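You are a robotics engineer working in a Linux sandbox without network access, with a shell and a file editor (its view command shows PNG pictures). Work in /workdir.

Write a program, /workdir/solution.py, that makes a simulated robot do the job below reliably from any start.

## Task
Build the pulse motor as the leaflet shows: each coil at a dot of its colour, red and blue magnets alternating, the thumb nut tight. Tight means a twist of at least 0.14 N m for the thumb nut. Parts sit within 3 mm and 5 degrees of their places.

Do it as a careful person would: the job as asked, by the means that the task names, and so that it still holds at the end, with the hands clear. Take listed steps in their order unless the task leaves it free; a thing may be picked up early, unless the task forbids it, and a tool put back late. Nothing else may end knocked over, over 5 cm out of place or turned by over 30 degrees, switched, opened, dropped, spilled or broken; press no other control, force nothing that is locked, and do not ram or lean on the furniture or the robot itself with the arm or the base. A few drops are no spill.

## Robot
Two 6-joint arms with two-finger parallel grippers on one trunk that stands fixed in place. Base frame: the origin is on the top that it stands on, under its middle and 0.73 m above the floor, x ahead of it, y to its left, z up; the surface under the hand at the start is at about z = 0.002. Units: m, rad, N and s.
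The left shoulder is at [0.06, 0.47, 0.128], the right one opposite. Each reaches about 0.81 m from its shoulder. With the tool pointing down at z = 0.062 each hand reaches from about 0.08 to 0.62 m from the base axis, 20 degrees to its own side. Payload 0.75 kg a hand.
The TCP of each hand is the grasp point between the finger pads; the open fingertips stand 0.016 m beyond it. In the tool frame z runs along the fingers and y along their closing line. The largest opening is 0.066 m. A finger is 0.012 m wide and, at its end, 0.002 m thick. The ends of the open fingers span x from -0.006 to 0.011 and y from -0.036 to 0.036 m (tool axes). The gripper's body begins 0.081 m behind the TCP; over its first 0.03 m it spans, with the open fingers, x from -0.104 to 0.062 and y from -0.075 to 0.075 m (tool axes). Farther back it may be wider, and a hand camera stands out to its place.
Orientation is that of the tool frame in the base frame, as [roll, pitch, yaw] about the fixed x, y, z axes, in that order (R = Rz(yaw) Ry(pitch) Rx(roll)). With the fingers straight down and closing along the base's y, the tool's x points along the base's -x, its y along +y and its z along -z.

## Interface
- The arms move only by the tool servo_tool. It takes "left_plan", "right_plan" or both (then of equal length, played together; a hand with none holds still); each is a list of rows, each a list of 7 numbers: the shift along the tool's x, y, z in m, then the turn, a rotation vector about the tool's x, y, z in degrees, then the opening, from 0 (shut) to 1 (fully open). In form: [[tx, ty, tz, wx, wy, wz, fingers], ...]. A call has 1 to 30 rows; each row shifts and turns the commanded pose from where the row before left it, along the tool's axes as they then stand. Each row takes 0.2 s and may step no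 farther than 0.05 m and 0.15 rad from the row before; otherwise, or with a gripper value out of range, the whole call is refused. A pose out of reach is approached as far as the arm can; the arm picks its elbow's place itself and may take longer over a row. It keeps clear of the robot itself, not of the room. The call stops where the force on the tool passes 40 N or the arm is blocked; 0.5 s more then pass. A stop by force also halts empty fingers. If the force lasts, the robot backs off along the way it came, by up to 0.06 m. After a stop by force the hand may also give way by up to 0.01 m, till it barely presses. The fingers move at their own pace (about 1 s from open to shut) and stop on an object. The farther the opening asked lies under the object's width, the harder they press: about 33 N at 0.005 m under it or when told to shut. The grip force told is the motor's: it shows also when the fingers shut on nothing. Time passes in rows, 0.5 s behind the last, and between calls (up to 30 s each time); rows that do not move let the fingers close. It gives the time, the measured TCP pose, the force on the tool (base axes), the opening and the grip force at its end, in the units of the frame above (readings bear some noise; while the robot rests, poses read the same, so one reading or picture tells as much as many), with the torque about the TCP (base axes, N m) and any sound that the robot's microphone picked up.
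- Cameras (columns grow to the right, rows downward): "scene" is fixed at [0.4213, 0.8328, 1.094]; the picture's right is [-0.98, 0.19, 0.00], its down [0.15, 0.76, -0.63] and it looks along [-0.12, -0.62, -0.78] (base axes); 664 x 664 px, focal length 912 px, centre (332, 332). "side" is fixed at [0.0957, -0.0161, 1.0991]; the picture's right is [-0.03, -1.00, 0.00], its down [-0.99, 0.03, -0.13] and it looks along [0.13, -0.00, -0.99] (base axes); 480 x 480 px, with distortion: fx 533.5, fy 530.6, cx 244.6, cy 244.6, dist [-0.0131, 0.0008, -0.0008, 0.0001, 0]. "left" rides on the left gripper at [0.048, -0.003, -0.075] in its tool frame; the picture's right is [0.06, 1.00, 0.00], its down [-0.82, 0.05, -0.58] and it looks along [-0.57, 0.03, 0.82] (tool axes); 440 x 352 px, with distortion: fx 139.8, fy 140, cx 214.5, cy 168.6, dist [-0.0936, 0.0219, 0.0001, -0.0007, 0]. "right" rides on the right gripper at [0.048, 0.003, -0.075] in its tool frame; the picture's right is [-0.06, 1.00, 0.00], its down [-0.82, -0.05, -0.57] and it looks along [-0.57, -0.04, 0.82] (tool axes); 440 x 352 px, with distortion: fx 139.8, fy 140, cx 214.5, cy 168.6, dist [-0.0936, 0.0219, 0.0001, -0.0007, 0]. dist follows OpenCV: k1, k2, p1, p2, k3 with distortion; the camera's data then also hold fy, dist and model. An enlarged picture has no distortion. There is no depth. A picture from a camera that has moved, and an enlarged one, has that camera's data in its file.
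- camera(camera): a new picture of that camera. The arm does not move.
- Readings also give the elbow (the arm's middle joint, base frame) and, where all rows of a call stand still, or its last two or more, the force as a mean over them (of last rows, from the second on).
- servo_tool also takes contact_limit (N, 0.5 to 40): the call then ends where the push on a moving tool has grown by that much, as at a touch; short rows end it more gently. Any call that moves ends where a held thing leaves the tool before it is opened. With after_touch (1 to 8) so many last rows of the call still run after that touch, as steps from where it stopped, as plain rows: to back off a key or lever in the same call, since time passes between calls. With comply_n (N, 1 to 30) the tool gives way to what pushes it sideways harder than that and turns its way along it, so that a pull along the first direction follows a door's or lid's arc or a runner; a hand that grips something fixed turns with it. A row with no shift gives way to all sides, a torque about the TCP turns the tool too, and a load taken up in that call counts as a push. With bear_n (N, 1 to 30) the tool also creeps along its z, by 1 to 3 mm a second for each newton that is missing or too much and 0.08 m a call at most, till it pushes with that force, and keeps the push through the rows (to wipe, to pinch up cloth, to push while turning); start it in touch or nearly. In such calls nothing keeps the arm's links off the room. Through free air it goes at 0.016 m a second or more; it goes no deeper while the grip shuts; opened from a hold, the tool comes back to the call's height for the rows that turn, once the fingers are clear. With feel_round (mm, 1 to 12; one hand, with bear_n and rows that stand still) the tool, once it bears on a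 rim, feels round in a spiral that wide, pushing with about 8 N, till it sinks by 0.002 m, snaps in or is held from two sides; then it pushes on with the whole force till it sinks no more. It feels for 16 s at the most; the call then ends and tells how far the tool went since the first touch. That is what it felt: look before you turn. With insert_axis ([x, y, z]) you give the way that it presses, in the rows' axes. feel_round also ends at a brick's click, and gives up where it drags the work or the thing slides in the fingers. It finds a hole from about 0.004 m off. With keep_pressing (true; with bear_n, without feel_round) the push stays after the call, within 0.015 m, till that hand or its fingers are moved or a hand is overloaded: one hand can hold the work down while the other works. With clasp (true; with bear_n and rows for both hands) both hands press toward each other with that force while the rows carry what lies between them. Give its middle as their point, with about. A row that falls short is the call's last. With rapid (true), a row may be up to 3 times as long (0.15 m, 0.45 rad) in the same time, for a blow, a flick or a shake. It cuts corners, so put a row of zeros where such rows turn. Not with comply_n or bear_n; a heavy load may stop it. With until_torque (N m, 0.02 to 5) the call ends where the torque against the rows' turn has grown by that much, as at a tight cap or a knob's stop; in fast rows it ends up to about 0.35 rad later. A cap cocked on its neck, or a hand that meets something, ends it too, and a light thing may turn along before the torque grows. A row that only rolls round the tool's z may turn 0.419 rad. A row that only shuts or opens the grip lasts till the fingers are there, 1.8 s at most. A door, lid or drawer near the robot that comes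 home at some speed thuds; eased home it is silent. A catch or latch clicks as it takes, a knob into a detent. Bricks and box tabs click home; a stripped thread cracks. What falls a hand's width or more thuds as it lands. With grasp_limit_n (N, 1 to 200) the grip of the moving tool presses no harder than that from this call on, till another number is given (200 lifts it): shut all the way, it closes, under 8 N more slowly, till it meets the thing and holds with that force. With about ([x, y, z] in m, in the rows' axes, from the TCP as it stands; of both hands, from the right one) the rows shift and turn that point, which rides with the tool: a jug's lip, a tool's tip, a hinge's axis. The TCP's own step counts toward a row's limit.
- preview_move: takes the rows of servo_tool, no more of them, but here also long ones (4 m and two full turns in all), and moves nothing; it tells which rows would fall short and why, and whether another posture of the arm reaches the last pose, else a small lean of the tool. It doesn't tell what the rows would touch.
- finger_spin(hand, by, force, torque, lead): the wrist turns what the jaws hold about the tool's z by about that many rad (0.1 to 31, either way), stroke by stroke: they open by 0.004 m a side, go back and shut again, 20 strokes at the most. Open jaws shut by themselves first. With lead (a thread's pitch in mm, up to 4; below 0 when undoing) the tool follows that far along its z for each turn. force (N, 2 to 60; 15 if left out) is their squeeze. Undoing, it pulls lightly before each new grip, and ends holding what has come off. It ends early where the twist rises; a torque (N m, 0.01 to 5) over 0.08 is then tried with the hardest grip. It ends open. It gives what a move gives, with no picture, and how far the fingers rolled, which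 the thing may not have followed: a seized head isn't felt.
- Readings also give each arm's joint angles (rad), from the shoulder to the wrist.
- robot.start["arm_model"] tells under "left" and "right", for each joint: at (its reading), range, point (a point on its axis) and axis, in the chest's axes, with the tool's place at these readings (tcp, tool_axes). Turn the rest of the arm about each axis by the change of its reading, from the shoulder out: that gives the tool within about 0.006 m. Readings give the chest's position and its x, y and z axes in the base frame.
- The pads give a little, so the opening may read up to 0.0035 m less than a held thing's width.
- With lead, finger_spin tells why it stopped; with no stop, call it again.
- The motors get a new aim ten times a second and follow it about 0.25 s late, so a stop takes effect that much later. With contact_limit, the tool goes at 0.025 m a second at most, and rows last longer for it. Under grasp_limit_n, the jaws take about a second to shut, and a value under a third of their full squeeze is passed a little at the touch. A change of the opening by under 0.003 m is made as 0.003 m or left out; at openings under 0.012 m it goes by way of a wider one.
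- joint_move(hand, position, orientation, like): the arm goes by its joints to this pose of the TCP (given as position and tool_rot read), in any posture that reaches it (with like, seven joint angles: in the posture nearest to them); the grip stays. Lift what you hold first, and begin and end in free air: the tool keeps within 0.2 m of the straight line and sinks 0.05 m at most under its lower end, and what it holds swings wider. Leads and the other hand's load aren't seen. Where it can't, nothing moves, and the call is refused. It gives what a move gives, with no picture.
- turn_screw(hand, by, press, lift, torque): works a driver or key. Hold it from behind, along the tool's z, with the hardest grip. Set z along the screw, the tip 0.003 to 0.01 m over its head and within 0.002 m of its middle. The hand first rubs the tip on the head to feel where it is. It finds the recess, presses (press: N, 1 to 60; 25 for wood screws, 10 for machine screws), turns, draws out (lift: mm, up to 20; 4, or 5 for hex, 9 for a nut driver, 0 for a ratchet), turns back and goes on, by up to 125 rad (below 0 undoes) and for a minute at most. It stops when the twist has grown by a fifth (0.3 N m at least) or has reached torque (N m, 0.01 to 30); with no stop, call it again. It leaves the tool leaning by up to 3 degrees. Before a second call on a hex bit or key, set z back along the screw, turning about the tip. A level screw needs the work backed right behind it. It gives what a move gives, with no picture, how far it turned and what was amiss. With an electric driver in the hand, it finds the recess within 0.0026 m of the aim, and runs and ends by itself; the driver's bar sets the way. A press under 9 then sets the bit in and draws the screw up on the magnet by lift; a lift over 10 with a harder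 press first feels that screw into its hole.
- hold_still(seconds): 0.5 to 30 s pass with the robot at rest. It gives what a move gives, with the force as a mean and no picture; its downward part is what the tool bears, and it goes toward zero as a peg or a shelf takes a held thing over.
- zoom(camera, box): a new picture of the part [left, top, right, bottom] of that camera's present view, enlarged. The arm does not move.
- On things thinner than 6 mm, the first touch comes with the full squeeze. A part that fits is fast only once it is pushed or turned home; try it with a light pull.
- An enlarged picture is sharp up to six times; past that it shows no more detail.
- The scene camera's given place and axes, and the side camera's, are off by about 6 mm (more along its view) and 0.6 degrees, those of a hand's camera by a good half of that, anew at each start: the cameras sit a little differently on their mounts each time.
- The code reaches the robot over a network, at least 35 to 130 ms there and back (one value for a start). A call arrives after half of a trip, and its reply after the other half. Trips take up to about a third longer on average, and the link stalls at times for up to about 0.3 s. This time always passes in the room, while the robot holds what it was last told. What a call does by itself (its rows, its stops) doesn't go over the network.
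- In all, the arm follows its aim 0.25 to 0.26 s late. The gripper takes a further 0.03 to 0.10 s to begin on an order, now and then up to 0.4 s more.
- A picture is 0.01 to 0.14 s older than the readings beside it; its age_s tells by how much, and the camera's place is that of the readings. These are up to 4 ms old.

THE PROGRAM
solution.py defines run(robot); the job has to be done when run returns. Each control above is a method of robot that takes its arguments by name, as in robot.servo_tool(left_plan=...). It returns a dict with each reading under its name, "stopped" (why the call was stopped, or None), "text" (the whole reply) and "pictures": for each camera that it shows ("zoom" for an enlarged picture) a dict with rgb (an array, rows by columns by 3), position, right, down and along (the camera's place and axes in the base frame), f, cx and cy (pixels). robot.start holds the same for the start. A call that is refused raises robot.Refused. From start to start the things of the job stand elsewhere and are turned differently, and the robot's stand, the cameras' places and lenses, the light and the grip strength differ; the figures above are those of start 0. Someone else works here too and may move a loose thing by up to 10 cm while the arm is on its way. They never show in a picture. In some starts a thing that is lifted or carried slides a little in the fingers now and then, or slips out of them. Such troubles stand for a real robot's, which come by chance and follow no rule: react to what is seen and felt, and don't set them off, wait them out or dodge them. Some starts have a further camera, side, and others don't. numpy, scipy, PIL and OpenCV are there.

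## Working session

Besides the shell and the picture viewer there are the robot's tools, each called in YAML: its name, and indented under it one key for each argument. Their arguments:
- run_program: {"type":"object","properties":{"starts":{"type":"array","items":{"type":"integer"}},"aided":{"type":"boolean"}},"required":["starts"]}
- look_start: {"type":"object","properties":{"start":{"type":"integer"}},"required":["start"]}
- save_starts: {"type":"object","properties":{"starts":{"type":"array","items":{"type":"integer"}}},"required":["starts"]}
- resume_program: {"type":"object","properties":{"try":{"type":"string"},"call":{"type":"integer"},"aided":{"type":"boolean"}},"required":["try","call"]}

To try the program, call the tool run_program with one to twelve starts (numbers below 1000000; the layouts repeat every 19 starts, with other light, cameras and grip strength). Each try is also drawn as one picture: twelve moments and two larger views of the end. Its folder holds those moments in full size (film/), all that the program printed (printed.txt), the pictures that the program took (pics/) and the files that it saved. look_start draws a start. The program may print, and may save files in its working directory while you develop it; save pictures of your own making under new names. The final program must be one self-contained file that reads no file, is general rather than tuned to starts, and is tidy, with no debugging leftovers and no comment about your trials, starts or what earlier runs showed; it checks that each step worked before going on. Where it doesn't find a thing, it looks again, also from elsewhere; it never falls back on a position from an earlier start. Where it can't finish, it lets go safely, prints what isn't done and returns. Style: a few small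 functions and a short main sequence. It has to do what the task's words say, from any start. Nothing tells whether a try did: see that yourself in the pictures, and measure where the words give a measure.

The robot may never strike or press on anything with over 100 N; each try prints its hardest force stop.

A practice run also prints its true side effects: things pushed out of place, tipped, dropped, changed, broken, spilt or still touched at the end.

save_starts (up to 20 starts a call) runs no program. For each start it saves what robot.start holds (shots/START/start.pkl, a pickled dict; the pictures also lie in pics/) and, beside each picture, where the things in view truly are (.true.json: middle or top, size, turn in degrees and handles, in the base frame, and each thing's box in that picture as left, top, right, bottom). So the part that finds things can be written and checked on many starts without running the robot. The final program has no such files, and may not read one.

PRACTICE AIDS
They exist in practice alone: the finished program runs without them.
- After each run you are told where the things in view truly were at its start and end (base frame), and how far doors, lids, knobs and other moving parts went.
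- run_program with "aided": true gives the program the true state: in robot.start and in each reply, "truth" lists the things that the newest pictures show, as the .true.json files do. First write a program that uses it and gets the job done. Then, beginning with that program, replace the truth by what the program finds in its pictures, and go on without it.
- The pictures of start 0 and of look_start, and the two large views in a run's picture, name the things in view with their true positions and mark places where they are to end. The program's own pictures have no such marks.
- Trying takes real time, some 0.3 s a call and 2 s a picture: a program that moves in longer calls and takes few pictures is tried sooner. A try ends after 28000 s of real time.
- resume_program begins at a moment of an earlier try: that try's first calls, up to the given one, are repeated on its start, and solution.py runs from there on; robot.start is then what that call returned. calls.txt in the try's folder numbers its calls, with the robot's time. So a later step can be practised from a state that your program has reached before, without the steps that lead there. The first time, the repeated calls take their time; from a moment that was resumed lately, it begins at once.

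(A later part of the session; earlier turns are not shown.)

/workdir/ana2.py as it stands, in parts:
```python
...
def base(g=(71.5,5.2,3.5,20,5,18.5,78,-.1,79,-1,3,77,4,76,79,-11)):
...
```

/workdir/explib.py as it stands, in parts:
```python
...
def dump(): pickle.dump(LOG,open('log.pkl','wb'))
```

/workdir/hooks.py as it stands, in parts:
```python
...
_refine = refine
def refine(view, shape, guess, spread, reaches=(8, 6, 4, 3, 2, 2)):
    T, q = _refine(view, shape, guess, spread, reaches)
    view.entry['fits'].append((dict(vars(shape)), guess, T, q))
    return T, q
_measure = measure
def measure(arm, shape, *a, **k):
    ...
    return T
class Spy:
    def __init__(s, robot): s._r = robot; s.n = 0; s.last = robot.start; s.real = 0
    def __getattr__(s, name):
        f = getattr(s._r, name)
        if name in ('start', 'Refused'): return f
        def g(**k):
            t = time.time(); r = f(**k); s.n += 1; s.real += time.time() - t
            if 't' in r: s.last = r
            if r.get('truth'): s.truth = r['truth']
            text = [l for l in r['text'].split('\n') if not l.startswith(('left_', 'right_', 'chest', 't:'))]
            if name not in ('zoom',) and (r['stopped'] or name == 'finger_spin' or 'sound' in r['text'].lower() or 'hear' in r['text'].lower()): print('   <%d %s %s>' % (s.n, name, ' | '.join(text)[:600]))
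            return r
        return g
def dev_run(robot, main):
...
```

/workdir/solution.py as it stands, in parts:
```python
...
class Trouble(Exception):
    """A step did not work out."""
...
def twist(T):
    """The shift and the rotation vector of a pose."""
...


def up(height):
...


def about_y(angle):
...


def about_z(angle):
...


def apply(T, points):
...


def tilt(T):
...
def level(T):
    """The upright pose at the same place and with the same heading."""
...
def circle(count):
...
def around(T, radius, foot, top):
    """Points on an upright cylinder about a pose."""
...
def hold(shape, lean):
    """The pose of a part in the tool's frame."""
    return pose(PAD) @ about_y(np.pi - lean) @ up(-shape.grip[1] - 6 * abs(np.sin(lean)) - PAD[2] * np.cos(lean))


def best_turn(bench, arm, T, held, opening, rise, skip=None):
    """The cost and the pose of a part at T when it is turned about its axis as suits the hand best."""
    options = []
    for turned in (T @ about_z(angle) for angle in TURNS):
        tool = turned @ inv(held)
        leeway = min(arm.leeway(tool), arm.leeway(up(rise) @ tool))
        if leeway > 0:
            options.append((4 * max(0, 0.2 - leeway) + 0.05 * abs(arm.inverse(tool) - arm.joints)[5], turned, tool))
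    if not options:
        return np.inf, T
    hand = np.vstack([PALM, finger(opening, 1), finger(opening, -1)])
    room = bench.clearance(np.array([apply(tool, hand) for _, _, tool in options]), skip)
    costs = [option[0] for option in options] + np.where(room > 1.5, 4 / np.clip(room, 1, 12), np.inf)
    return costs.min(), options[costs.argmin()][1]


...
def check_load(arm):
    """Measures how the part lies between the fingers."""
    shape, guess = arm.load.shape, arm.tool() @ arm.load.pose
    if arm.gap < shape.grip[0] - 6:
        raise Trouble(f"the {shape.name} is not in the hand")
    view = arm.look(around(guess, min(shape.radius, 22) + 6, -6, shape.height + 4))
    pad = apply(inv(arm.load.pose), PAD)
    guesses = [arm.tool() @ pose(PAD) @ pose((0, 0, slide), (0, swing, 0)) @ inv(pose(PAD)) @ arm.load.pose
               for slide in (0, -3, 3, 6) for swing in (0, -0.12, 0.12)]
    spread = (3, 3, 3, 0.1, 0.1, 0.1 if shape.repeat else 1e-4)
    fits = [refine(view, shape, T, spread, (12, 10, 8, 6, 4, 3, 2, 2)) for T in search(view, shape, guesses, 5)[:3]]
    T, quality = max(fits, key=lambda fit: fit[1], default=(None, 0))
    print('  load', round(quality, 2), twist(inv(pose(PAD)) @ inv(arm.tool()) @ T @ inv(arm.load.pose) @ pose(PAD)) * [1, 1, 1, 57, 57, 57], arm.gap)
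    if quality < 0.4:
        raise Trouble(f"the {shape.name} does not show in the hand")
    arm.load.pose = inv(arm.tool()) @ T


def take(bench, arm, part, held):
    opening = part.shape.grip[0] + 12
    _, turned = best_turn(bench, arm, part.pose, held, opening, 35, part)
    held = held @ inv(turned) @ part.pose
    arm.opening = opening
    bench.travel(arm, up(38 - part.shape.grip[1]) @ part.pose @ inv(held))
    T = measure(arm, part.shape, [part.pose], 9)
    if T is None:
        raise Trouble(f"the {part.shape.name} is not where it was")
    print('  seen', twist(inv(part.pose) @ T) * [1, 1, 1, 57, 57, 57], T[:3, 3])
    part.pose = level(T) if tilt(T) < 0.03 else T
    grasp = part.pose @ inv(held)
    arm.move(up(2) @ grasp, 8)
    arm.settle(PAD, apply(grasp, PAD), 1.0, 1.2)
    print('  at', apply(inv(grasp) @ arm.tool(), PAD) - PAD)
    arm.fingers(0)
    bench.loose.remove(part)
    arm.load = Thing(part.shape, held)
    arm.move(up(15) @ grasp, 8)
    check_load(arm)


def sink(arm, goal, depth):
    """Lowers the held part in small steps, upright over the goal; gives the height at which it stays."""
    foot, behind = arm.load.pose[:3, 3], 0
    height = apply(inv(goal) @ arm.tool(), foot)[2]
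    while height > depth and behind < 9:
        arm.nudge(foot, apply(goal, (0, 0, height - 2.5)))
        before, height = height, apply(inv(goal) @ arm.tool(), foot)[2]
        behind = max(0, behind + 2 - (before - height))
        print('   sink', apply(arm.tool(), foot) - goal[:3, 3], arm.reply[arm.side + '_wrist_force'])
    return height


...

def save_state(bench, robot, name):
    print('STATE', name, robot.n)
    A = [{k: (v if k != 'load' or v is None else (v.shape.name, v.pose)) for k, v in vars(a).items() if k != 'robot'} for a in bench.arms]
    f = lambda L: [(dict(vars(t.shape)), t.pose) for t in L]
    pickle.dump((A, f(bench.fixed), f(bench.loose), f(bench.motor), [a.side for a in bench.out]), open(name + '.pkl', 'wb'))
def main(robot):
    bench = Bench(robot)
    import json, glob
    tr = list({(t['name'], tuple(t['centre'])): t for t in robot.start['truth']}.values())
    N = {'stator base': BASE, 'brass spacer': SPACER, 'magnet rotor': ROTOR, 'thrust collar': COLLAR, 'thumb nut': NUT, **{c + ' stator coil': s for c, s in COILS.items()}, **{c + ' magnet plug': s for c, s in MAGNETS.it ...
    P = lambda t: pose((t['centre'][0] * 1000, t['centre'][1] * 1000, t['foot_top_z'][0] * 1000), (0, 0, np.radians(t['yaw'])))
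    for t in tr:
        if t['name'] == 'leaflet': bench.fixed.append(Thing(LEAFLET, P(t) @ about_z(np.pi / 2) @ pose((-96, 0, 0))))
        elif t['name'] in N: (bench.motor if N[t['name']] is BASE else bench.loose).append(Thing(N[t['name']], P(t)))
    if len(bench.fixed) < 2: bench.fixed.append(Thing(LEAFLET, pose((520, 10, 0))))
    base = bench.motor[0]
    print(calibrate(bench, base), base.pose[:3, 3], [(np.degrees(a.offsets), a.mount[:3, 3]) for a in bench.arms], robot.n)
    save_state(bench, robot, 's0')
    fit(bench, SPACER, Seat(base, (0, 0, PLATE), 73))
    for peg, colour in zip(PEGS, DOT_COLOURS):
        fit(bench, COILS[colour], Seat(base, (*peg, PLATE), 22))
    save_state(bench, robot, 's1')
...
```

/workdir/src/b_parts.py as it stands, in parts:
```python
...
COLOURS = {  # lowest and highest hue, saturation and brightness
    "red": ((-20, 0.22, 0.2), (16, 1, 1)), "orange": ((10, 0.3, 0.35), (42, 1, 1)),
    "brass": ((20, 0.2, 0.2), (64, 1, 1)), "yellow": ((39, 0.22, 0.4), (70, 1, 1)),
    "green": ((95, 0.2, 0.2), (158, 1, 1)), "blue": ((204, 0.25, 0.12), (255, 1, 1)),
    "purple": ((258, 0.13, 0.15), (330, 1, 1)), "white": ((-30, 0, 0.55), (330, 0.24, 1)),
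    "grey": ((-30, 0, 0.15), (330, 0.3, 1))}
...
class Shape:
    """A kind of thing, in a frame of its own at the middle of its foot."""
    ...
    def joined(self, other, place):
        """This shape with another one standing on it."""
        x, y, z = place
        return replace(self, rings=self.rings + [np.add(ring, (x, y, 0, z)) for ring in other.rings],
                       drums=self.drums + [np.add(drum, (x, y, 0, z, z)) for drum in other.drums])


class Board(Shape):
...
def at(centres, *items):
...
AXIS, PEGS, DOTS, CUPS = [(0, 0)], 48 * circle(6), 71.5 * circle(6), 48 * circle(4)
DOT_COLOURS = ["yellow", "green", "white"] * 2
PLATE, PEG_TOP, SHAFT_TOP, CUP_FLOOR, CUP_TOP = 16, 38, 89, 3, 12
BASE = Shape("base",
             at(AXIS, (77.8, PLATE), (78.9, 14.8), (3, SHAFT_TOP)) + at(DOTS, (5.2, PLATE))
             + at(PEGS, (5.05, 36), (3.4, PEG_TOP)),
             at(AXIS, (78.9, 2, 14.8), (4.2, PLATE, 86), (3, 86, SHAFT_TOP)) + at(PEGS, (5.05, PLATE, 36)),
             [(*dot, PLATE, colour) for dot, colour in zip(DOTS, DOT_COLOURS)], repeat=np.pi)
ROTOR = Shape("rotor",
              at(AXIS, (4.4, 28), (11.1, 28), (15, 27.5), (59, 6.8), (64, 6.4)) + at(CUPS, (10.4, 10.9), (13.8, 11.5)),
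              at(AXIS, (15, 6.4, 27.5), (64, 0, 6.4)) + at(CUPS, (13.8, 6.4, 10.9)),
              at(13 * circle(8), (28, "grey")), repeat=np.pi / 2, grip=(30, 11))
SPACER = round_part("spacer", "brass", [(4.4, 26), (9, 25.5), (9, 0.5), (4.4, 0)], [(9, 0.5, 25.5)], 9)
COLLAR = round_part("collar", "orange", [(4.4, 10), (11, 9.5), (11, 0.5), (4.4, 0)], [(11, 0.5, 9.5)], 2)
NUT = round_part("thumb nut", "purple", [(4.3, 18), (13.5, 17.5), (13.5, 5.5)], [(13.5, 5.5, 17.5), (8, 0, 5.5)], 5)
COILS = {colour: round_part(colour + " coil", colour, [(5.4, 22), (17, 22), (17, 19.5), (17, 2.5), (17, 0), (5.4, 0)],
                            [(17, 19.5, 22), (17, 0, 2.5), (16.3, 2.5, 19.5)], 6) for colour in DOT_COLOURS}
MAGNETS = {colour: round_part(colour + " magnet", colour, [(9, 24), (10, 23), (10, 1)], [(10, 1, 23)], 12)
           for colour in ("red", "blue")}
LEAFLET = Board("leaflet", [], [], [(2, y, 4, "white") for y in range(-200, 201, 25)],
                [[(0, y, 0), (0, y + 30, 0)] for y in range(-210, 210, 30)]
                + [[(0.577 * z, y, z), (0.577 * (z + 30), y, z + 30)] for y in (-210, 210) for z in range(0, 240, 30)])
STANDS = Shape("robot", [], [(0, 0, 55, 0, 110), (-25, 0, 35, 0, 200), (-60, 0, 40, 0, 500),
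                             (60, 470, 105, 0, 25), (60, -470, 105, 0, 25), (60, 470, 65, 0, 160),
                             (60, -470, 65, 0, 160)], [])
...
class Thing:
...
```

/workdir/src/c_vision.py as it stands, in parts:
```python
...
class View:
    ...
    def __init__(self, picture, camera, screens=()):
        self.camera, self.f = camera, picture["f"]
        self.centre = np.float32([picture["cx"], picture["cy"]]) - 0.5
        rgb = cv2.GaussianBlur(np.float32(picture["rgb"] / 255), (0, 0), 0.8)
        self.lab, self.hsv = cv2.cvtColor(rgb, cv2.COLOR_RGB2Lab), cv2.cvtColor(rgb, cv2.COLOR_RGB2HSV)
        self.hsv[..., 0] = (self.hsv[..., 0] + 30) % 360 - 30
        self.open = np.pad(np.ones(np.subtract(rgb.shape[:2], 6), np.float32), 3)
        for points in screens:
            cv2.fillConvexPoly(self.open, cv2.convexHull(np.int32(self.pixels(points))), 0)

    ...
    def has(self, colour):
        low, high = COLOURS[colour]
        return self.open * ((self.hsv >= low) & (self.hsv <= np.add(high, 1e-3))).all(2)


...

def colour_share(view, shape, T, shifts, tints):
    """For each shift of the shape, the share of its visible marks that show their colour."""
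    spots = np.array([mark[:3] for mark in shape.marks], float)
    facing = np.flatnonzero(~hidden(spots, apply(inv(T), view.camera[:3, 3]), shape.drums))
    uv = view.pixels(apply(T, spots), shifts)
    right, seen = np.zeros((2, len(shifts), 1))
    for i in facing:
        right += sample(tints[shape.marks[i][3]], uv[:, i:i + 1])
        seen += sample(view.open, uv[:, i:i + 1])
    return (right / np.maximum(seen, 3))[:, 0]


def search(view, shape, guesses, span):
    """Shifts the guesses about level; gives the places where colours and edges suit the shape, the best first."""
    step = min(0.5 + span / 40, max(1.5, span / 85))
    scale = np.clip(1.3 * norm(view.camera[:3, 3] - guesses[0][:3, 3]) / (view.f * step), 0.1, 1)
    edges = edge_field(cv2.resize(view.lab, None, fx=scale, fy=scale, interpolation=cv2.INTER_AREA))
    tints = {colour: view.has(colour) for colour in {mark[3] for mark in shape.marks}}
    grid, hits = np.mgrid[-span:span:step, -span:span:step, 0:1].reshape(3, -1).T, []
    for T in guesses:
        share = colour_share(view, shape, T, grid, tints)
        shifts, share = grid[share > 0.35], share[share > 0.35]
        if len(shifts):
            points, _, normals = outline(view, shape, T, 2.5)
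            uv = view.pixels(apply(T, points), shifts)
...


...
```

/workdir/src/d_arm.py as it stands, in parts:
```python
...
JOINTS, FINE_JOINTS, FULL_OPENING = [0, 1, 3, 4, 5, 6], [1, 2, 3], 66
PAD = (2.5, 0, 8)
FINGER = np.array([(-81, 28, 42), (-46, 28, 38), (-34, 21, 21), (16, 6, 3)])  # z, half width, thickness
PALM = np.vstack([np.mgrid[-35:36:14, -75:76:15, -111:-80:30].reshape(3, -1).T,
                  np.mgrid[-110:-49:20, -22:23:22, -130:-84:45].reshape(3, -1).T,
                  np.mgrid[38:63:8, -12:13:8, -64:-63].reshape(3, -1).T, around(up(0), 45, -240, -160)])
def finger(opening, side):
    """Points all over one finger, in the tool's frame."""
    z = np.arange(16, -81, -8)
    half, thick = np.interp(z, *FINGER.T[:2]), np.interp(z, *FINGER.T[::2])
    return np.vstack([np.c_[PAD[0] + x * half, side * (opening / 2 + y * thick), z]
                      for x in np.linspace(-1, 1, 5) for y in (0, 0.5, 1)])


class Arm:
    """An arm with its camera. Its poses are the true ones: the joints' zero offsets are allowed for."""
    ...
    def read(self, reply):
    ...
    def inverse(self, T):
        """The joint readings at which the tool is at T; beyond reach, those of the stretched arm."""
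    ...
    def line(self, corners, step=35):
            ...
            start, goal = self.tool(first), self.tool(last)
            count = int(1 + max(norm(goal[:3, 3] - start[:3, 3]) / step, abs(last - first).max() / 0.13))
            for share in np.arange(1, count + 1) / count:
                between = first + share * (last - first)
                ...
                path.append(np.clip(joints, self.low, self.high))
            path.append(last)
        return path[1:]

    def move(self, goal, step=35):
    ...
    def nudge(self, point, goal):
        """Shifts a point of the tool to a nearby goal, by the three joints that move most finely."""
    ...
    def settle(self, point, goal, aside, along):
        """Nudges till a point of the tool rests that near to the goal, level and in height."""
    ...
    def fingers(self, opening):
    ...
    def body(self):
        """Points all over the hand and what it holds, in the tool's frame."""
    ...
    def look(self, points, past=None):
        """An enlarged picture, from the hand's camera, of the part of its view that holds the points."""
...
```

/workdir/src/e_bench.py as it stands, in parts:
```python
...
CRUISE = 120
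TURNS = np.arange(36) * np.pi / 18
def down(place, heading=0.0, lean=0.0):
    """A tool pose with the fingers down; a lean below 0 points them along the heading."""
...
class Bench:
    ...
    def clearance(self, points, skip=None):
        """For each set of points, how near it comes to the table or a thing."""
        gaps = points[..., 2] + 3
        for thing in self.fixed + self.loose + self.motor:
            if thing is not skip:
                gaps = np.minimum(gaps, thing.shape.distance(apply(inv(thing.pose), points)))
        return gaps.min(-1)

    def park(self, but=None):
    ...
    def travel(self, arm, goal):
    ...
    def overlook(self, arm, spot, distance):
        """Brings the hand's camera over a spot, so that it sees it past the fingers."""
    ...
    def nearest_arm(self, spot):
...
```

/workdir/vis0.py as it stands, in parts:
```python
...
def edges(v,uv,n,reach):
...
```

View /workdir/v/a.png

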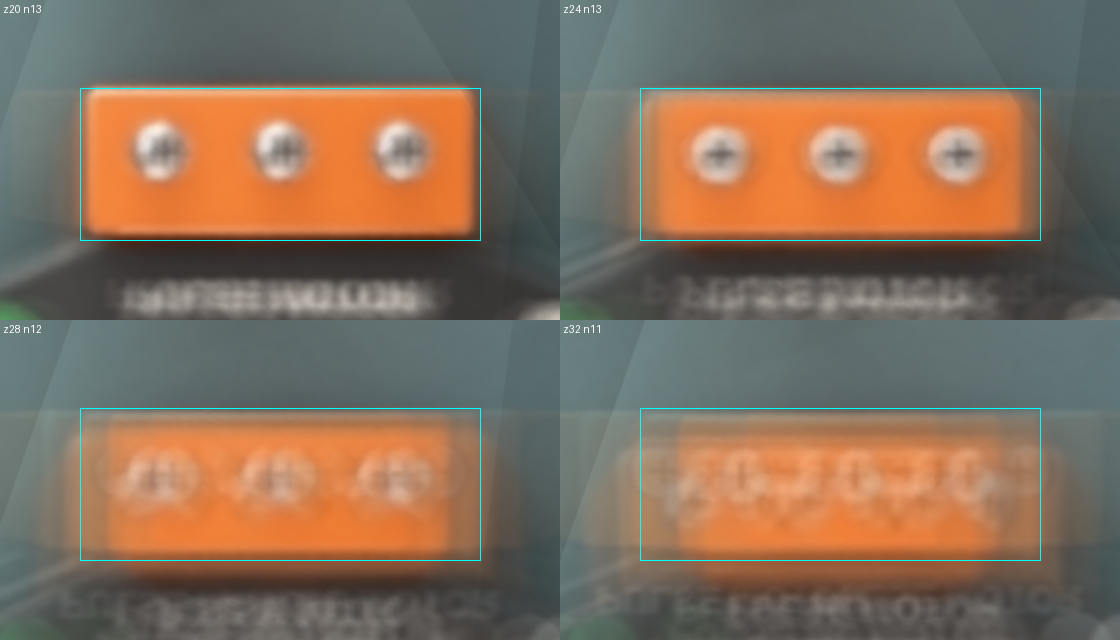

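```bash
cd /workdir && python3 - <<'EOF'
import re
def sub(f,a,b):
    s=open(f).read();assert a in s,(f,a);open(f,'w').write(s.replace(a,b,1))
sub('src/b_parts.py','''        return replace(self, rings=self.rings + [np.add(ring, (x, y, 0, z)) for ring in other.rings],
                       drums=self.drums + [np.add(drum, (x, y, 0, z, z)) for drum in other.drums])''',
'''        return replace(self, rings=self.rings + [np.add(ring, (x, y, 0, z)) for ring in other.rings],
                       drums=self.drums + [np.add(drum, (x, y, 0, z, z)) for drum in other.drums],
                       marks=self.marks + [(*np.add(mark[:3], place), mark[3]) for mark in other.marks[:8:2]],
                       repeat=2 * np.pi)''')
sub('src/b_parts.py','''             + at(PEGS, (5.05, 36), (3.4, PEG_TOP)),
             at(AXIS, (78.9, 2, 14.8), (4.2, PLATE, 86), (3, 86, SHAFT_TOP)) + at(PEGS, (5.05, PLATE, 36)),
             [(*dot, PLATE, colour) for dot, colour in zip(DOTS, DOT_COLOURS)], repeat=np.pi)''',
'''             + at(PEGS, (5.05, 36), (3.4, PEG_TOP)) + at(TERMINALS, (3.7, 22)),
             at(AXIS, (78.9, 2, 14.8), (4.2, PLATE, 86), (3, 86, SHAFT_TOP)) + at(PEGS, (5.05, PLATE, 36))
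             + at(TERMINALS, (9.5, 17, 20)),
             [(*dot, PLATE, colour) for dot, colour in zip(DOTS, DOT_COLOURS)]
             + at([(-8, -81), (8, -81)], (20, "orange")), repeat=2 * np.pi)
SHAFT_END = Shape("shaft", at(AXIS, (3, 19)), at(AXIS, (4.2, 0, 16), (3, 16, 19)), [])''')
sub('src/b_parts.py','DOT_COLOURS = [','TERMINALS = [(-15, -86), (0, -86), (15, -86)]\nDOT_COLOURS = [')
sub('src/d_arm.py','''FINGER = np.array([(-81, 28, 42), (-46, 28, 38), (-34, 21, 21), (16, 6, 3)])  # z, half width, thickness''',
'''FINGER = np.array([(-81, 28, 6, 42), (-46, 28, 4, 38), (-34, 21, 3, 21), (16, 6, 0, 3)])  # z, half width, y from, to''')
sub('src/d_arm.py','''    half, thick = np.interp(z, *FINGER.T[:2]), np.interp(z, *FINGER.T[::2])
    return np.vstack([np.c_[PAD[0] + x * half, side * (opening / 2 + y * thick), z]
                      for x in np.linspace(-1, 1, 5) for y in (0, 0.5, 1)])''',
'''    half, inner, outer = (np.interp(z, FINGER[:, 0], column) for column in FINGER.T[1:])
    return np.vstack([np.c_[PAD[0] + x, side * (opening / 2 + y), z]
                      for x in np.linspace(-half, half, 5) for y in np.linspace(inner, outer, 3)])''')
sub('src/d_arm.py','''            count = int(1 + max(norm(goal[:3, 3] - start[:3, 3]) / step, abs(last - first).max() / 0.13))
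            for share in np.arange(1, count + 1) / count:''','''            count = int(0.98 + max(norm(goal[:3, 3] - start[:3, 3]) / step, abs(last - first).max() / 0.13))
            for share in np.linspace(0, 1, count + 1)[1:]:''')
sub('src/d_arm.py','''            path.append(last)
        return path[1:]''','''            path += [last] * (count > 0)
        return path[1:] or path''')
sub('src/e_bench.py','''        """For each set of points, how near it comes to the table or a thing."""
        gaps = points[..., 2] + 3
        for thing in self.fixed + self.loose + self.motor:
            if thing is not skip:
                gaps = np.minimum(gaps, thing.shape.distance(apply(inv(thing.pose), points)))
        return gaps.min(-1)''','''        """For each set of points, how near it comes to a thing."""
        return np.min([thing.shape.distance(apply(inv(thing.pose), points)).min(-1)
                       for thing in self.fixed + self.loose + self.motor if thing is not skip], axis=0)''')
open('src/c_vision.py','a').write('''

def best_fit(view, shape, guesses, span, spread, least):
    """The pose near one of the guesses that suits the picture best; None if it meets too few of the edges."""
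    spread, fits = (*spread[:5], spread[5] if shape.repeat else 1e-4), [(0, None)]
    for guess in search(view, shape, guesses, span)[:4]:
        T, quality = refine(view, shape, guess, spread)
        if quality > least:
            fits.append((quality + 0.3 * colour_share(view, shape, T, np.zeros((1, 3)))[0], T))
    return max(fits, key=lambda fit: fit[0])[1]
''')
sub('src/c_vision.py','''        low, high = COLOURS[colour]
        return self.open * ((self.hsv >= low) & (self.hsv <= np.add(high, 1e-3))).all(2)''','''        """Per pixel, whether it has that colour."""
        if colour not in self.tints:
            low, high = COLOURS[colour]
            self.tints[colour] = self.open * ((self.hsv >= low) & (self.hsv <= np.add(high, 1e-3))).all(2)
        return self.tints[colour]''')
sub('src/c_vision.py','self.camera, self.f = camera, picture["f"]','self.camera, self.f, self.tints = camera, picture["f"], {}')
sub('src/c_vision.py','def colour_share(view, shape, T, shifts, tints):','def colour_share(view, shape, T, shifts):')
sub('src/c_vision.py','tints[shape.marks[i][3]]','view.has(shape.marks[i][3])')
sub('src/c_vision.py','''    tints = {colour: view.has(colour) for colour in {mark[3] for mark in shape.marks}}
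''','')
sub('src/c_vision.py','colour_share(view, shape, T, grid, tints)','colour_share(view, shape, T, grid)')
sub('src/c_vision.py','reaches=(8, 6, 4, 3, 2, 2)','reaches=(10, 8, 6, 4, 3, 2, 2)')
sub('hooks.py','reaches=(8, 6, 4, 3, 2, 2)','reaches=(10, 8, 6, 4, 3, 2, 2)')
EOF
cat > src/f_find.py <<'EOF'


# ---------------------------------------------------------------- finding things

TILES = [np.array([x, y, 0]) for x in (80, 240, 400, 550) for y in range(-400, 401, 160)]


def measure(arm, shape, guesses, span, spread=(5, 5, 5, 0.1, 0.1, 0.1), least=0.6):
    """The pose of a shape near one of the guesses, from a close picture; None if it is not there."""
    view = arm.look(around(guesses[0], shape.radius + span + 3, -3, min(shape.height, 40) + 3), arm.load)
    return best_fit(view, shape, guesses, span, spread, least)


def headings(shape, T):
    return [T @ about_z(angle) for angle in np.arange(0, shape.repeat or 0.01, 0.07)]


def spot(arm, view, shape, guesses, known=()):
    """The poses of the things of a shape in the picture of a tile, each confirmed by a closer look."""
    found, tried = [], [thing.pose for thing in known]
    for guess in search(view, shape, guesses, 90):
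        if len(tried) < len(known) + 4 and all(norm(guess[:2, 3] - T[:2, 3]) > 12 for T in tried):
            tried.append(guess)
            T, quality = refine(view, shape, guess, (3, 3, 8, 0.05, 0.05, 0.05), (4, 3, 2, 2))
            if quality > 0.55:
                found.append(measure(arm, shape, [T, guess], 4))
    return [T for T in found if T is not None]


def view_tile(bench, tile):
    arm = bench.nearest_arm(tile)
    bench.overlook(arm, tile, 280)
    return arm, arm.look(around(pose(tile), 135, 0, 20))


def tiles_near(place):
    return sorted(TILES, key=lambda tile: norm(tile[:2] - place[:2]))


def survey(bench, wanted, tiles):
    """Looks over tile after tile and notes the loose parts there, till it has all the wanted ones."""
    for tile in tiles:
        shapes = [thing.shape for thing in bench.loose]
        missing = [shape for shape in dict.fromkeys(wanted) if shapes.count(shape) < wanted.count(shape)]
        if missing and bench.clearance(around(pose(tile), 70, 0, 0)[:, None]).max() > 0:
            arm, view = view_tile(bench, tile)
            for shape in missing:
                guesses = headings(shape, pose(tile) @ up(1))
                bench.loose += [Thing(shape, T) for T in spot(arm, view, shape, guesses, bench.loose)]


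def find_base(bench):
    for tile in tiles_near(np.mean(TILES, axis=0)):
        arm, view = view_tile(bench, tile)
        guesses = [T for z in (0, -10, 10) for T in headings(BASE, pose(tile) @ up(z))]
        for T in spot(arm, view, BASE, guesses):
            return Thing(BASE, T)
    raise Trouble("the base is nowhere to be seen")


def find_leaflet(bench):
    for arm in bench.arms[::-1]:
        for x in (330, 250):
            bench.travel(arm, down((x, 70 * arm.sign, 250), lean=-0.6))
            view = arm.look([(x + ahead, y, z) for ahead in (80, 300) for y in (-330, 330) for z in (0, 150)])
            guesses = [pose((x + 180, 0, 0), (0, 0, angle)) for angle in np.arange(-0.2, 0.2, 0.015)]
            T = best_fit(view, LEAFLET, guesses, 150, (10, 10, 1, 0.003, 0.01, 0.05), 0.5)
            if T is not None:
                return Thing(LEAFLET, T)
    raise Trouble("the leaflet is nowhere to be seen")


def fit_arms(arms, sightings, guess):
    """Sets the joints' offsets and the cameras' mounts so that all sightings agree on the base's pose."""
    usual = [0.02, 0.01, 0.01, 0.05, 0.05, 0.05, 2.5, 2.5, 2.5, 0.006, 0.006, 0.006]
    scale = np.r_[usual, usual, 20, 20, 1, 0.003, 0.003, 0.1]

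    def misses(unknowns):
        *each, base = np.split(unknowns * scale, [12, 24])
        for arm, x in zip(arms, each):
            arm.offsets, arm.mount = x[:6], arm.drawn_mount @ pose(x[6:9], x[9:])
        to_base = inv(guess @ pose(base[:3], base[3:]))
        errors = [twist(to_base @ arm.tool(joints) @ arm.mount @ seen) for arm, joints, seen in sightings]
        return np.r_[np.ravel(np.divide(errors, [0.3, 0.3, 0.3, 0.003, 0.003, 0.002])), unknowns]

    best = least_squares(misses, 0 * scale, loss="soft_l1", ftol=1e-4).x
    return guess @ pose(*np.split((best * scale)[24:], 2)), np.sqrt(np.mean(misses(best) ** 2))


def calibrate(bench, base):
    """Shows the base to both hand cameras from all sides; gives whether all sightings agree."""
    sightings, guess = [], level(base.pose)
    guess[2, 3] = 2
    for arm in sorted(bench.arms, key=lambda arm: arm not in bench.out):
        x, y, _ = base.pose[:3, 3] - arm.shoulder
        frame = pose((*base.pose[:2, 3], 0)) @ about_z(np.arctan2(y, x))
        for back, heading, lean in ((120, 2.7, 0), (100, 2, 0), (50, 1.1, 0), (10, 0, 0), (80, 0, -0.5),
                                    (50, -1.1, 0), (100, -2.2, 0)):
            bench.travel(arm, frame @ down((-back, 0, 140), heading, lean))
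            guesses = [base.pose @ pose((0, 0, z), (0, 0, angle)) for z in (0, -7, 7) for angle in (0, -0.06, 0.06)]
            T = measure(arm, BASE, guesses, 30, (30, 30, 30, 1, 1, 1))
            if T is not None:
                sightings.append((arm, arm.joints, inv(arm.tool() @ arm.mount) @ T))
                base.pose, misfit = fit_arms(bench.arms, sightings, guess)
        if sum(sighting[0] is arm for sighting in sightings) < 5 or misfit > 2:
            return False
    print('misfit', misfit)  #D
    return True


def get_bearings(bench):
    """Finds the base and the leaflet, and learns where the hands truly are."""
    for _ in range(4):
        bench.motor = [find_base(bench)]
        if calibrate(bench, bench.motor[0]):
            bench.fixed.append(find_leaflet(bench))
            return
    raise Trouble("the views of the base do not agree")


def sight(bench, arm):
    """Measures where the motor stands now: its rotor, or its base while it has none."""
    host = bench.motor[-1]
    for distance, span, aside in [(235, 8, (0, 0))] + [(320, 110, aside) for aside in [(0, 0), *90 * circle(4)]]:
        guess = pose((*aside, 0)) @ level(host.pose)
        bench.overlook(arm, guess[:3, 3], distance - guess[2, 3])
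        T = measure(arm, host.shape, headings(host.shape, guess), span, least=0.45)
        if T is not None:
            for thing in bench.motor[:-1]:
                thing.pose[:2, 3] = T[:2, 3]
            print('  host', twist(inv(host.pose) @ T) * [1, 1, 1, 57, 57, 57], T[:3, 3])  #D
            host.pose = T
            return sight(bench, arm) if span > 10 else None
    raise Trouble(f"the {host.shape.name} is nowhere to be seen")
EOF
cat > src/g_hands.py <<'EOF'


# ---------------------------------------------------------------- choosing holds

LEANS = [0, -0.2, 0.2, -0.4, 0.4, -0.6, 0.6, -0.75, 0.75, -0.9, 0.9]


@dataclass
class Seat:
    """Where a part belongs on the base or rotor, and how high above that it meets its peg, cup or shaft."""
    shape: Shape
    place: tuple
    mouth: float

    def pose(self, bench):
        return level(bench.motor[-1].pose @ pose(self.place))


def hold(shape, lean):
    """The pose of a part in the tool's frame."""
    return pose(PAD) @ about_y(np.pi - lean) @ up(-shape.grip[1] - 6 * abs(np.sin(lean)) - PAD[2] * np.cos(lean))


def best_turn(bench, arm, part, T, held, rise):
    """The cost and the pose of a part at T when it is turned about its axis as suits the hand best."""
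    options = []
    for turned in (T @ about_z(angle) for angle in TURNS):
        tool = turned @ inv(held)
        leeway = min(arm.leeway(tool), arm.leeway(up(rise) @ tool))
        if leeway > 0 and apply(tool, PALM)[:, 2].min() > 10 and abs(tool[2, 1]) < 0.2:
            options.append((4 * max(0, 0.2 - leeway) + 0.05 * abs(arm.inverse(tool) - arm.joints)[5], turned, tool))
    if not options:
        return np.inf, T
    hand = np.vstack([PALM, finger(part.shape.grip[0] + 10, 1), finger(part.shape.grip[0] + 10, -1)])
    room = bench.clearance(np.array([apply(tool, hand) for _, _, tool in options]), part)
    costs = [option[0] for option in options] + np.where(room > 0, 5 / (1 + np.clip(room, 0, 12)), np.inf)
    return costs.min(), options[costs.argmin()][1]


def plan_move(bench, part, start, goal, rise, leans=LEANS):
    """The cheapest way to bring a part from one pose to another in one hand: cost, arm and hold."""
    best = np.inf, None, None
    for lean in leans:
        for arm in bench.arms:
            cost, held = 3 * abs(lean) + 0.1 * (arm not in bench.out), hold(part.shape, lean)
            for T, height in ((start, 35), (goal, rise)):
                if cost < best[0]:
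                    cost += best_turn(bench, arm, part, T, held, height)[0]
            best = min(best, (cost, arm, held), key=lambda option: option[0])
    return best


def plan_fit(bench, part, start, seat):
    return plan_move(bench, part, start, seat.pose(bench), seat.mouth + 14, [0] if part.shape is NUT else LEANS)


def free_spots(bench, part, near):
    """Poses on the table with room for the part and the fingers, the nearest to a place first."""
    grid = np.mgrid[120:481:30, -240:241:30, 1:2].reshape(3, -1).T
    grid = grid[bench.clearance(grid[:, None] + (0, 0, 10), part) > part.shape.radius + 22]
    return [pose(place) for place in sorted(grid, key=lambda place: norm(place[:2] - near[:2]))]


def plan_relay(bench, part, seat):
    """For a part that no hand can bring to its seat in one go: cost, arm, hold and where to set it down."""
    plans = [(np.inf, None, None, None)]
    for stop in free_spots(bench, part, np.array([200, 0]))[:30]:
        cost, arm, held = plan_move(bench, part, part.pose, stop, 35)
        plans.append((cost + plan_fit(bench, part, stop, seat)[0] if arm else cost, arm, held, stop))
        if sum(plan[0] < np.inf for plan in plans) > 3:
            break
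    return min(plans, key=lambda plan: plan[0])


# ---------------------------------------------------------------- taking and placing parts

def check_load(arm):
    """Measures how the part lies between the fingers."""
    shape, guess = arm.load.shape, arm.tool() @ arm.load.pose
    if arm.gap < shape.grip[0] - 6:
        raise Trouble(f"the {shape.name} is not in the hand")
    view = arm.look(around(guess, min(shape.radius, 22) + 7, -7, shape.height + 4))
    guesses = [arm.tool() @ pose(PAD) @ pose((0, 0, slide), (0, swing, 0)) @ inv(pose(PAD)) @ arm.load.pose
               for slide in (0, -3, 3, 6) for swing in (0, -0.15, 0.15)]
    T = best_fit(view, shape, guesses, 6, (3, 3, 3, 0.1, 0.1, 0.1), 0.5)
    if T is None:
        raise Trouble(f"the {shape.name} does not show in the hand")
    print('  load', twist(inv(pose(PAD)) @ inv(arm.tool()) @ T @ inv(arm.load.pose) @ pose(PAD)) * [1, 1, 1, 57, 57, 57], round(arm.gap, 1))  #D
    arm.load.pose = inv(arm.tool()) @ T


def take(bench, arm, part, held):
    """Looks at a part from close above, grasps it and lifts it a little."""
    held = held @ inv(best_turn(bench, arm, part, part.pose, held, 35)[1]) @ part.pose
    arm.opening = part.shape.grip[0] + 12
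    bench.travel(arm, up(38 - part.shape.grip[1]) @ part.pose @ inv(held))
    bench.loose.remove(part)
    T = measure(arm, part.shape, [part.pose], 9)
    if T is None:
        raise Trouble(f"the {part.shape.name} is not where it was")
    print('  seen', twist(inv(part.pose) @ T) * [1, 1, 1, 57, 57, 57], T[:3, 3])  #D
    grasp = (level(T) if tilt(T) < 0.03 else T) @ inv(held)
    arm.move(up(1.5) @ grasp, 8)
    arm.settle(PAD, apply(grasp, PAD), 1.2, 1.3)
    print('  at', apply(inv(grasp) @ arm.tool(), PAD) - PAD)  #D
    if norm(apply(inv(grasp) @ arm.tool(), PAD) - PAD) > 4:
        raise Trouble(f"the fingers do not get down beside the {part.shape.name}")
    arm.fingers(0)
    arm.load = Thing(part.shape, held)
    arm.move(up(15) @ grasp, 8)
    check_load(arm)


def height_over(arm, goal):
    return (inv(goal) @ arm.tool() @ arm.load.pose)[2, 3]


def sink(arm, goal, height):
    """Eases the held part down over the goal, pressing lightly at most; gives whether it got below that height."""
    behind = 0
    while height_over(arm, goal) > height and behind < 9:
        before = height_over(arm, goal)
        arm.nudge(arm.load.pose[:3, 3], apply(goal, (0, 0, before - 3)))
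        behind = max(0, behind + 2.4 - (before - height_over(arm, goal)))
        print('   sink', apply(arm.tool(), arm.load.pose[:3, 3]) - goal[:3, 3], arm.reply[arm.side + '_wrist_force'])  #D
    return height_over(arm, goal) <= height


def hover(bench, arm, T, height):
    """Holds the part at a height over a pose; gives that pose, turned as the part is."""
    cost, goal = best_turn(bench, arm, arm.load, T, arm.load.pose, height)
    if cost == np.inf:
        raise Trouble(f"the {arm.load.shape.name} cannot get there in this hold")
    bench.travel(arm, up(height) @ goal @ inv(arm.load.pose))
    check_load(arm)
    return goal


def release(arm, room=10):
    """Opens the hand and draws it up; gives the pose in which the part was let go."""
    T, grasp = arm.tool() @ arm.load.pose, arm.tool()
    arm.fingers(arm.load.shape.grip[0] + room)
    arm.load = None
    arm.move(up(35) @ grasp, 12)
    return T


def set_down(bench, arm, stop):
    shape, goal = arm.load.shape, hover(bench, arm, stop, 25)
    arm.move(up(3) @ goal @ inv(arm.load.pose), 6)
    sink(arm, goal, -3)
    bench.loose.append(Thing(shape, level(release(arm, 14))))


def fetch(bench, seat):
    """Takes a part for the seat, by way of the table if need be; gives the arm that holds it."""
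    place = bench.out[0].tool()[:3, 3] * (1, 1, 0)
    survey(bench, [seat.shape], [place, *tiles_near(place)])
    parts = [thing for thing in bench.loose if thing.shape is seat.shape]
    if not parts:
        raise Trouble(f"no {seat.shape.name} is to be seen")
    plans = [(*plan_fit(bench, part, part.pose, seat), None, part) for part in parts]
    if min(plan[0] for plan in plans) > 7:
        plans += [(*plan_relay(bench, part, seat), part) for part in parts]
    cost, arm, held, stop, part = min(plans, key=lambda plan: plan[0])
    if arm is None or cost == np.inf:
        raise Trouble(f"no hand can get at the {seat.shape.name}")
    print(seat.shape.name, 'cost %.1f' % cost, arm.side, 'lean %.0f' % (180 - np.degrees(tilt(held))), None if stop is None else stop[:3, 3], 'call', arm.robot.n)  #D
    take(bench, arm, part, held)
    if stop is None:
        return arm
    set_down(bench, arm, stop)
    return fetch(bench, seat)


def put(bench, arm, seat):
    """Slides the held part home, lets go of it and looks whether it sits there."""
    sight(bench, arm)
    goal = hover(bench, arm, seat.pose(bench), seat.mouth + 14)
    grasp = goal @ inv(arm.load.pose)
    arm.move(up(seat.mouth + 3) @ grasp, 3)
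    if seat.shape is NUT: sink(arm, goal, 0); save_state(bench, arm.robot, 'nut'); raise SystemError  #D
    if not sink(arm, goal, seat.mouth - 5):
        raise Trouble(f"the {seat.shape.name} does not slide on")
    arm.move(up(-2) @ grasp, 6)
    if not sink(arm, goal, 1.5):
        raise Trouble(f"the {seat.shape.name} does not go home")
    T = measure(arm, seat.shape, [release(arm, 10 if any(seat.place[:2]) else 18)], 4, least=0.35)
    print('  placed', None if T is None else (apply(inv(seat.pose(bench)), T[:3, 3]), np.degrees(tilt(T)).round(1)))  #D
    if T is None or norm(T[:3, 3] - goal[:3, 3]) > 5:
        raise Trouble(f"the {seat.shape.name} does not sit in its place")
    if seat.shape is ROTOR:
        bench.motor.append(Thing(ROTOR.joined(SHAFT_END, (0, 0, 28)), T))
    else:
        bench.motor[-1].shape = bench.motor[-1].shape.joined(seat.shape, seat.place)


def recover(bench):
    """After a mishap: notes what is still in the hands, and lifts them clear."""
    for arm in bench.out:
        arm.fingers(arm.opening)
        if arm.load and arm.gap < arm.load.shape.grip[0] - 6:
            arm.load, arm.opening = None, FULL_OPENING
        arm.move(up(max(0, CRUISE - apply(arm.tool(), arm.body())[:, 2].min())) @ arm.tool(), 12)


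def fit(bench, seat):
    for _ in range(5):
        try:
            arm = next((arm for arm in bench.arms if arm.load), None) or fetch(bench, seat)
            return put(bench, arm, seat)
        except Trouble as trouble:
            print(f"Trying again: {trouble}.")
            recover(bench)
    raise Trouble(f"the {seat.shape.name} could not be fitted")
EOF
cat > src/h_main.py <<'EOF'


# ---------------------------------------------------------------- the job

SEATS = [Seat(SPACER, (0, 0, PLATE), SHAFT_TOP - PLATE),
         *[Seat(COILS[colour], (*peg, PLATE), PEG_TOP - PLATE) for peg, colour in zip(PEGS, DOT_COLOURS)],
         Seat(ROTOR, (0, 0, PLATE + 26), SHAFT_TOP - PLATE - 26),
         *[Seat(MAGNETS["red"], (*cup, CUP_FLOOR), CUP_TOP - CUP_FLOOR) for cup in CUPS[0::2]],
         *[Seat(MAGNETS["blue"], (*cup, CUP_FLOOR), CUP_TOP - CUP_FLOOR) for cup in CUPS[1::2]],
         Seat(COLLAR, (0, 0, 28), 19), Seat(NUT, (0, 0, 38), 9)]


def run(robot):
    bench, to_do = Bench(robot), list(SEATS)
    try:
        get_bearings(bench)
        survey(bench, [seat.shape for seat in SEATS], sorted(TILES, key=lambda tile: (tile[1] > 0, abs(tile[1]), tile[0] * (-1) ** int(tile[1] // 160))))
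        for t in bench.fixed[1:] + bench.motor + bench.loose: print('FOUND', t.shape.name, t.pose[:3, 3], np.degrees(twist(t.pose)[3:]).round())  #D
        save_state(bench, robot, 'survey')  #D
        while to_do:
            fit(bench, to_do[0])
            to_do.pop(0)
            save_state(bench, robot, 's%d' % (14 - len(to_do)))  #D
    except Trouble as trouble:
        print(f"Stopped: {trouble}. Not done: {', '.join(seat.shape.name for seat in to_do)}.")
    bench.park()
EOF
python3 - <<'EOF'
s=open('/workdir/hooks.py').read()
a=s.index('_measure = measure');b=s.index('class Spy')
s=s[:a]+'''_best_fit = best_fit
def best_fit(view, shape, *a, **k):
    T = _best_fit(view, shape, *a, **k)
    print('   [pic %d %s q %s%s]' % (view.number, shape.name, [round(float(f[3]), 2) for f in view.entry['fits']], '' if T is not None else ' NONE'))
    return T
'''+s[b:]+'''
def save_state(bench, robot, name):
    print('STATE', name, robot.n, robot.last.get('t'))
    A = [{k: (v if k != 'load' or v is None else (v.shape.name, v.pose)) for k, v in vars(a).items() if k not in ('robot', 'reply')} for a in bench.arms]
    for a, x in zip(bench.arms, A): x['reply'] = {k: v for k, v in a.reply.items() if k != 'pictures'}; x['lens'] = dict(a.lens, rgb=np.zeros(a.lens['rgb'].shape[:2] + (0,)))
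    f = lambda L: [(dict(vars(t.shape)), t.pose) for t in L]
    pickle.dump((A, f(bench.fixed), f(bench.loose), f(bench.motor), [a.side for a in bench.out]), open(name + '.pkl', 'wb'))
def load_state(robot, data):
    A, fixed, loose, motor, out = pickle.loads(data)
    N = {s.name: s for s in [seat.shape for seat in SEATS] + [LEAFLET, STANDS]}
    bench = Bench.__new__(Bench); bench.arms = []
    for x in A:
        a = Arm.__new__(Arm); vars(a).update(x); a.robot = robot
        if a.load: a.load = Thing(N[a.load[0]], a.load[1])
        bench.arms.append(a)
    bench.fixed, bench.loose = [[Thing(N[d['name']], T) for d, T in L] for L in (fixed, loose)]
    bench.motor = [Thing(Shape(**d), T) for d, T in motor]; bench.out = [a for a in bench.arms if a.side in out]
    return bench
_run = run
def run(robot): dev_run(robot, _run)
'''
open('/workdir/hooks.py','w').write(s)
EOF
sed -i 's/+ \[\[(0.577 \* z, y, z), (0.577 \* (z + 30), y, z + 30)\] for y in (-210, 210) for z in range(0, 240, 30)\])/+ [[(0.577 * z, y, z), (0.577 * (z + 30), y, z + 30)] for y in (-210, 210) for z in range(0, 240, 30)],\n                repeat=2 * np.pi)/' src/b_parts.py
cat > build.sh <<'EOF'
#!/bin/bash
# build.sh dev [extra.py] | final
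cd /workdir
if [ "$1" = final ]; then cat src/*.py | grep -v '#D$' > solution.py; else cat src/*.py hooks.py $2 > solution.py; fi
python3 -c "import solution"
EOF
chmod +x build.sh; ./build.sh dev
```

```text
(no output)
```

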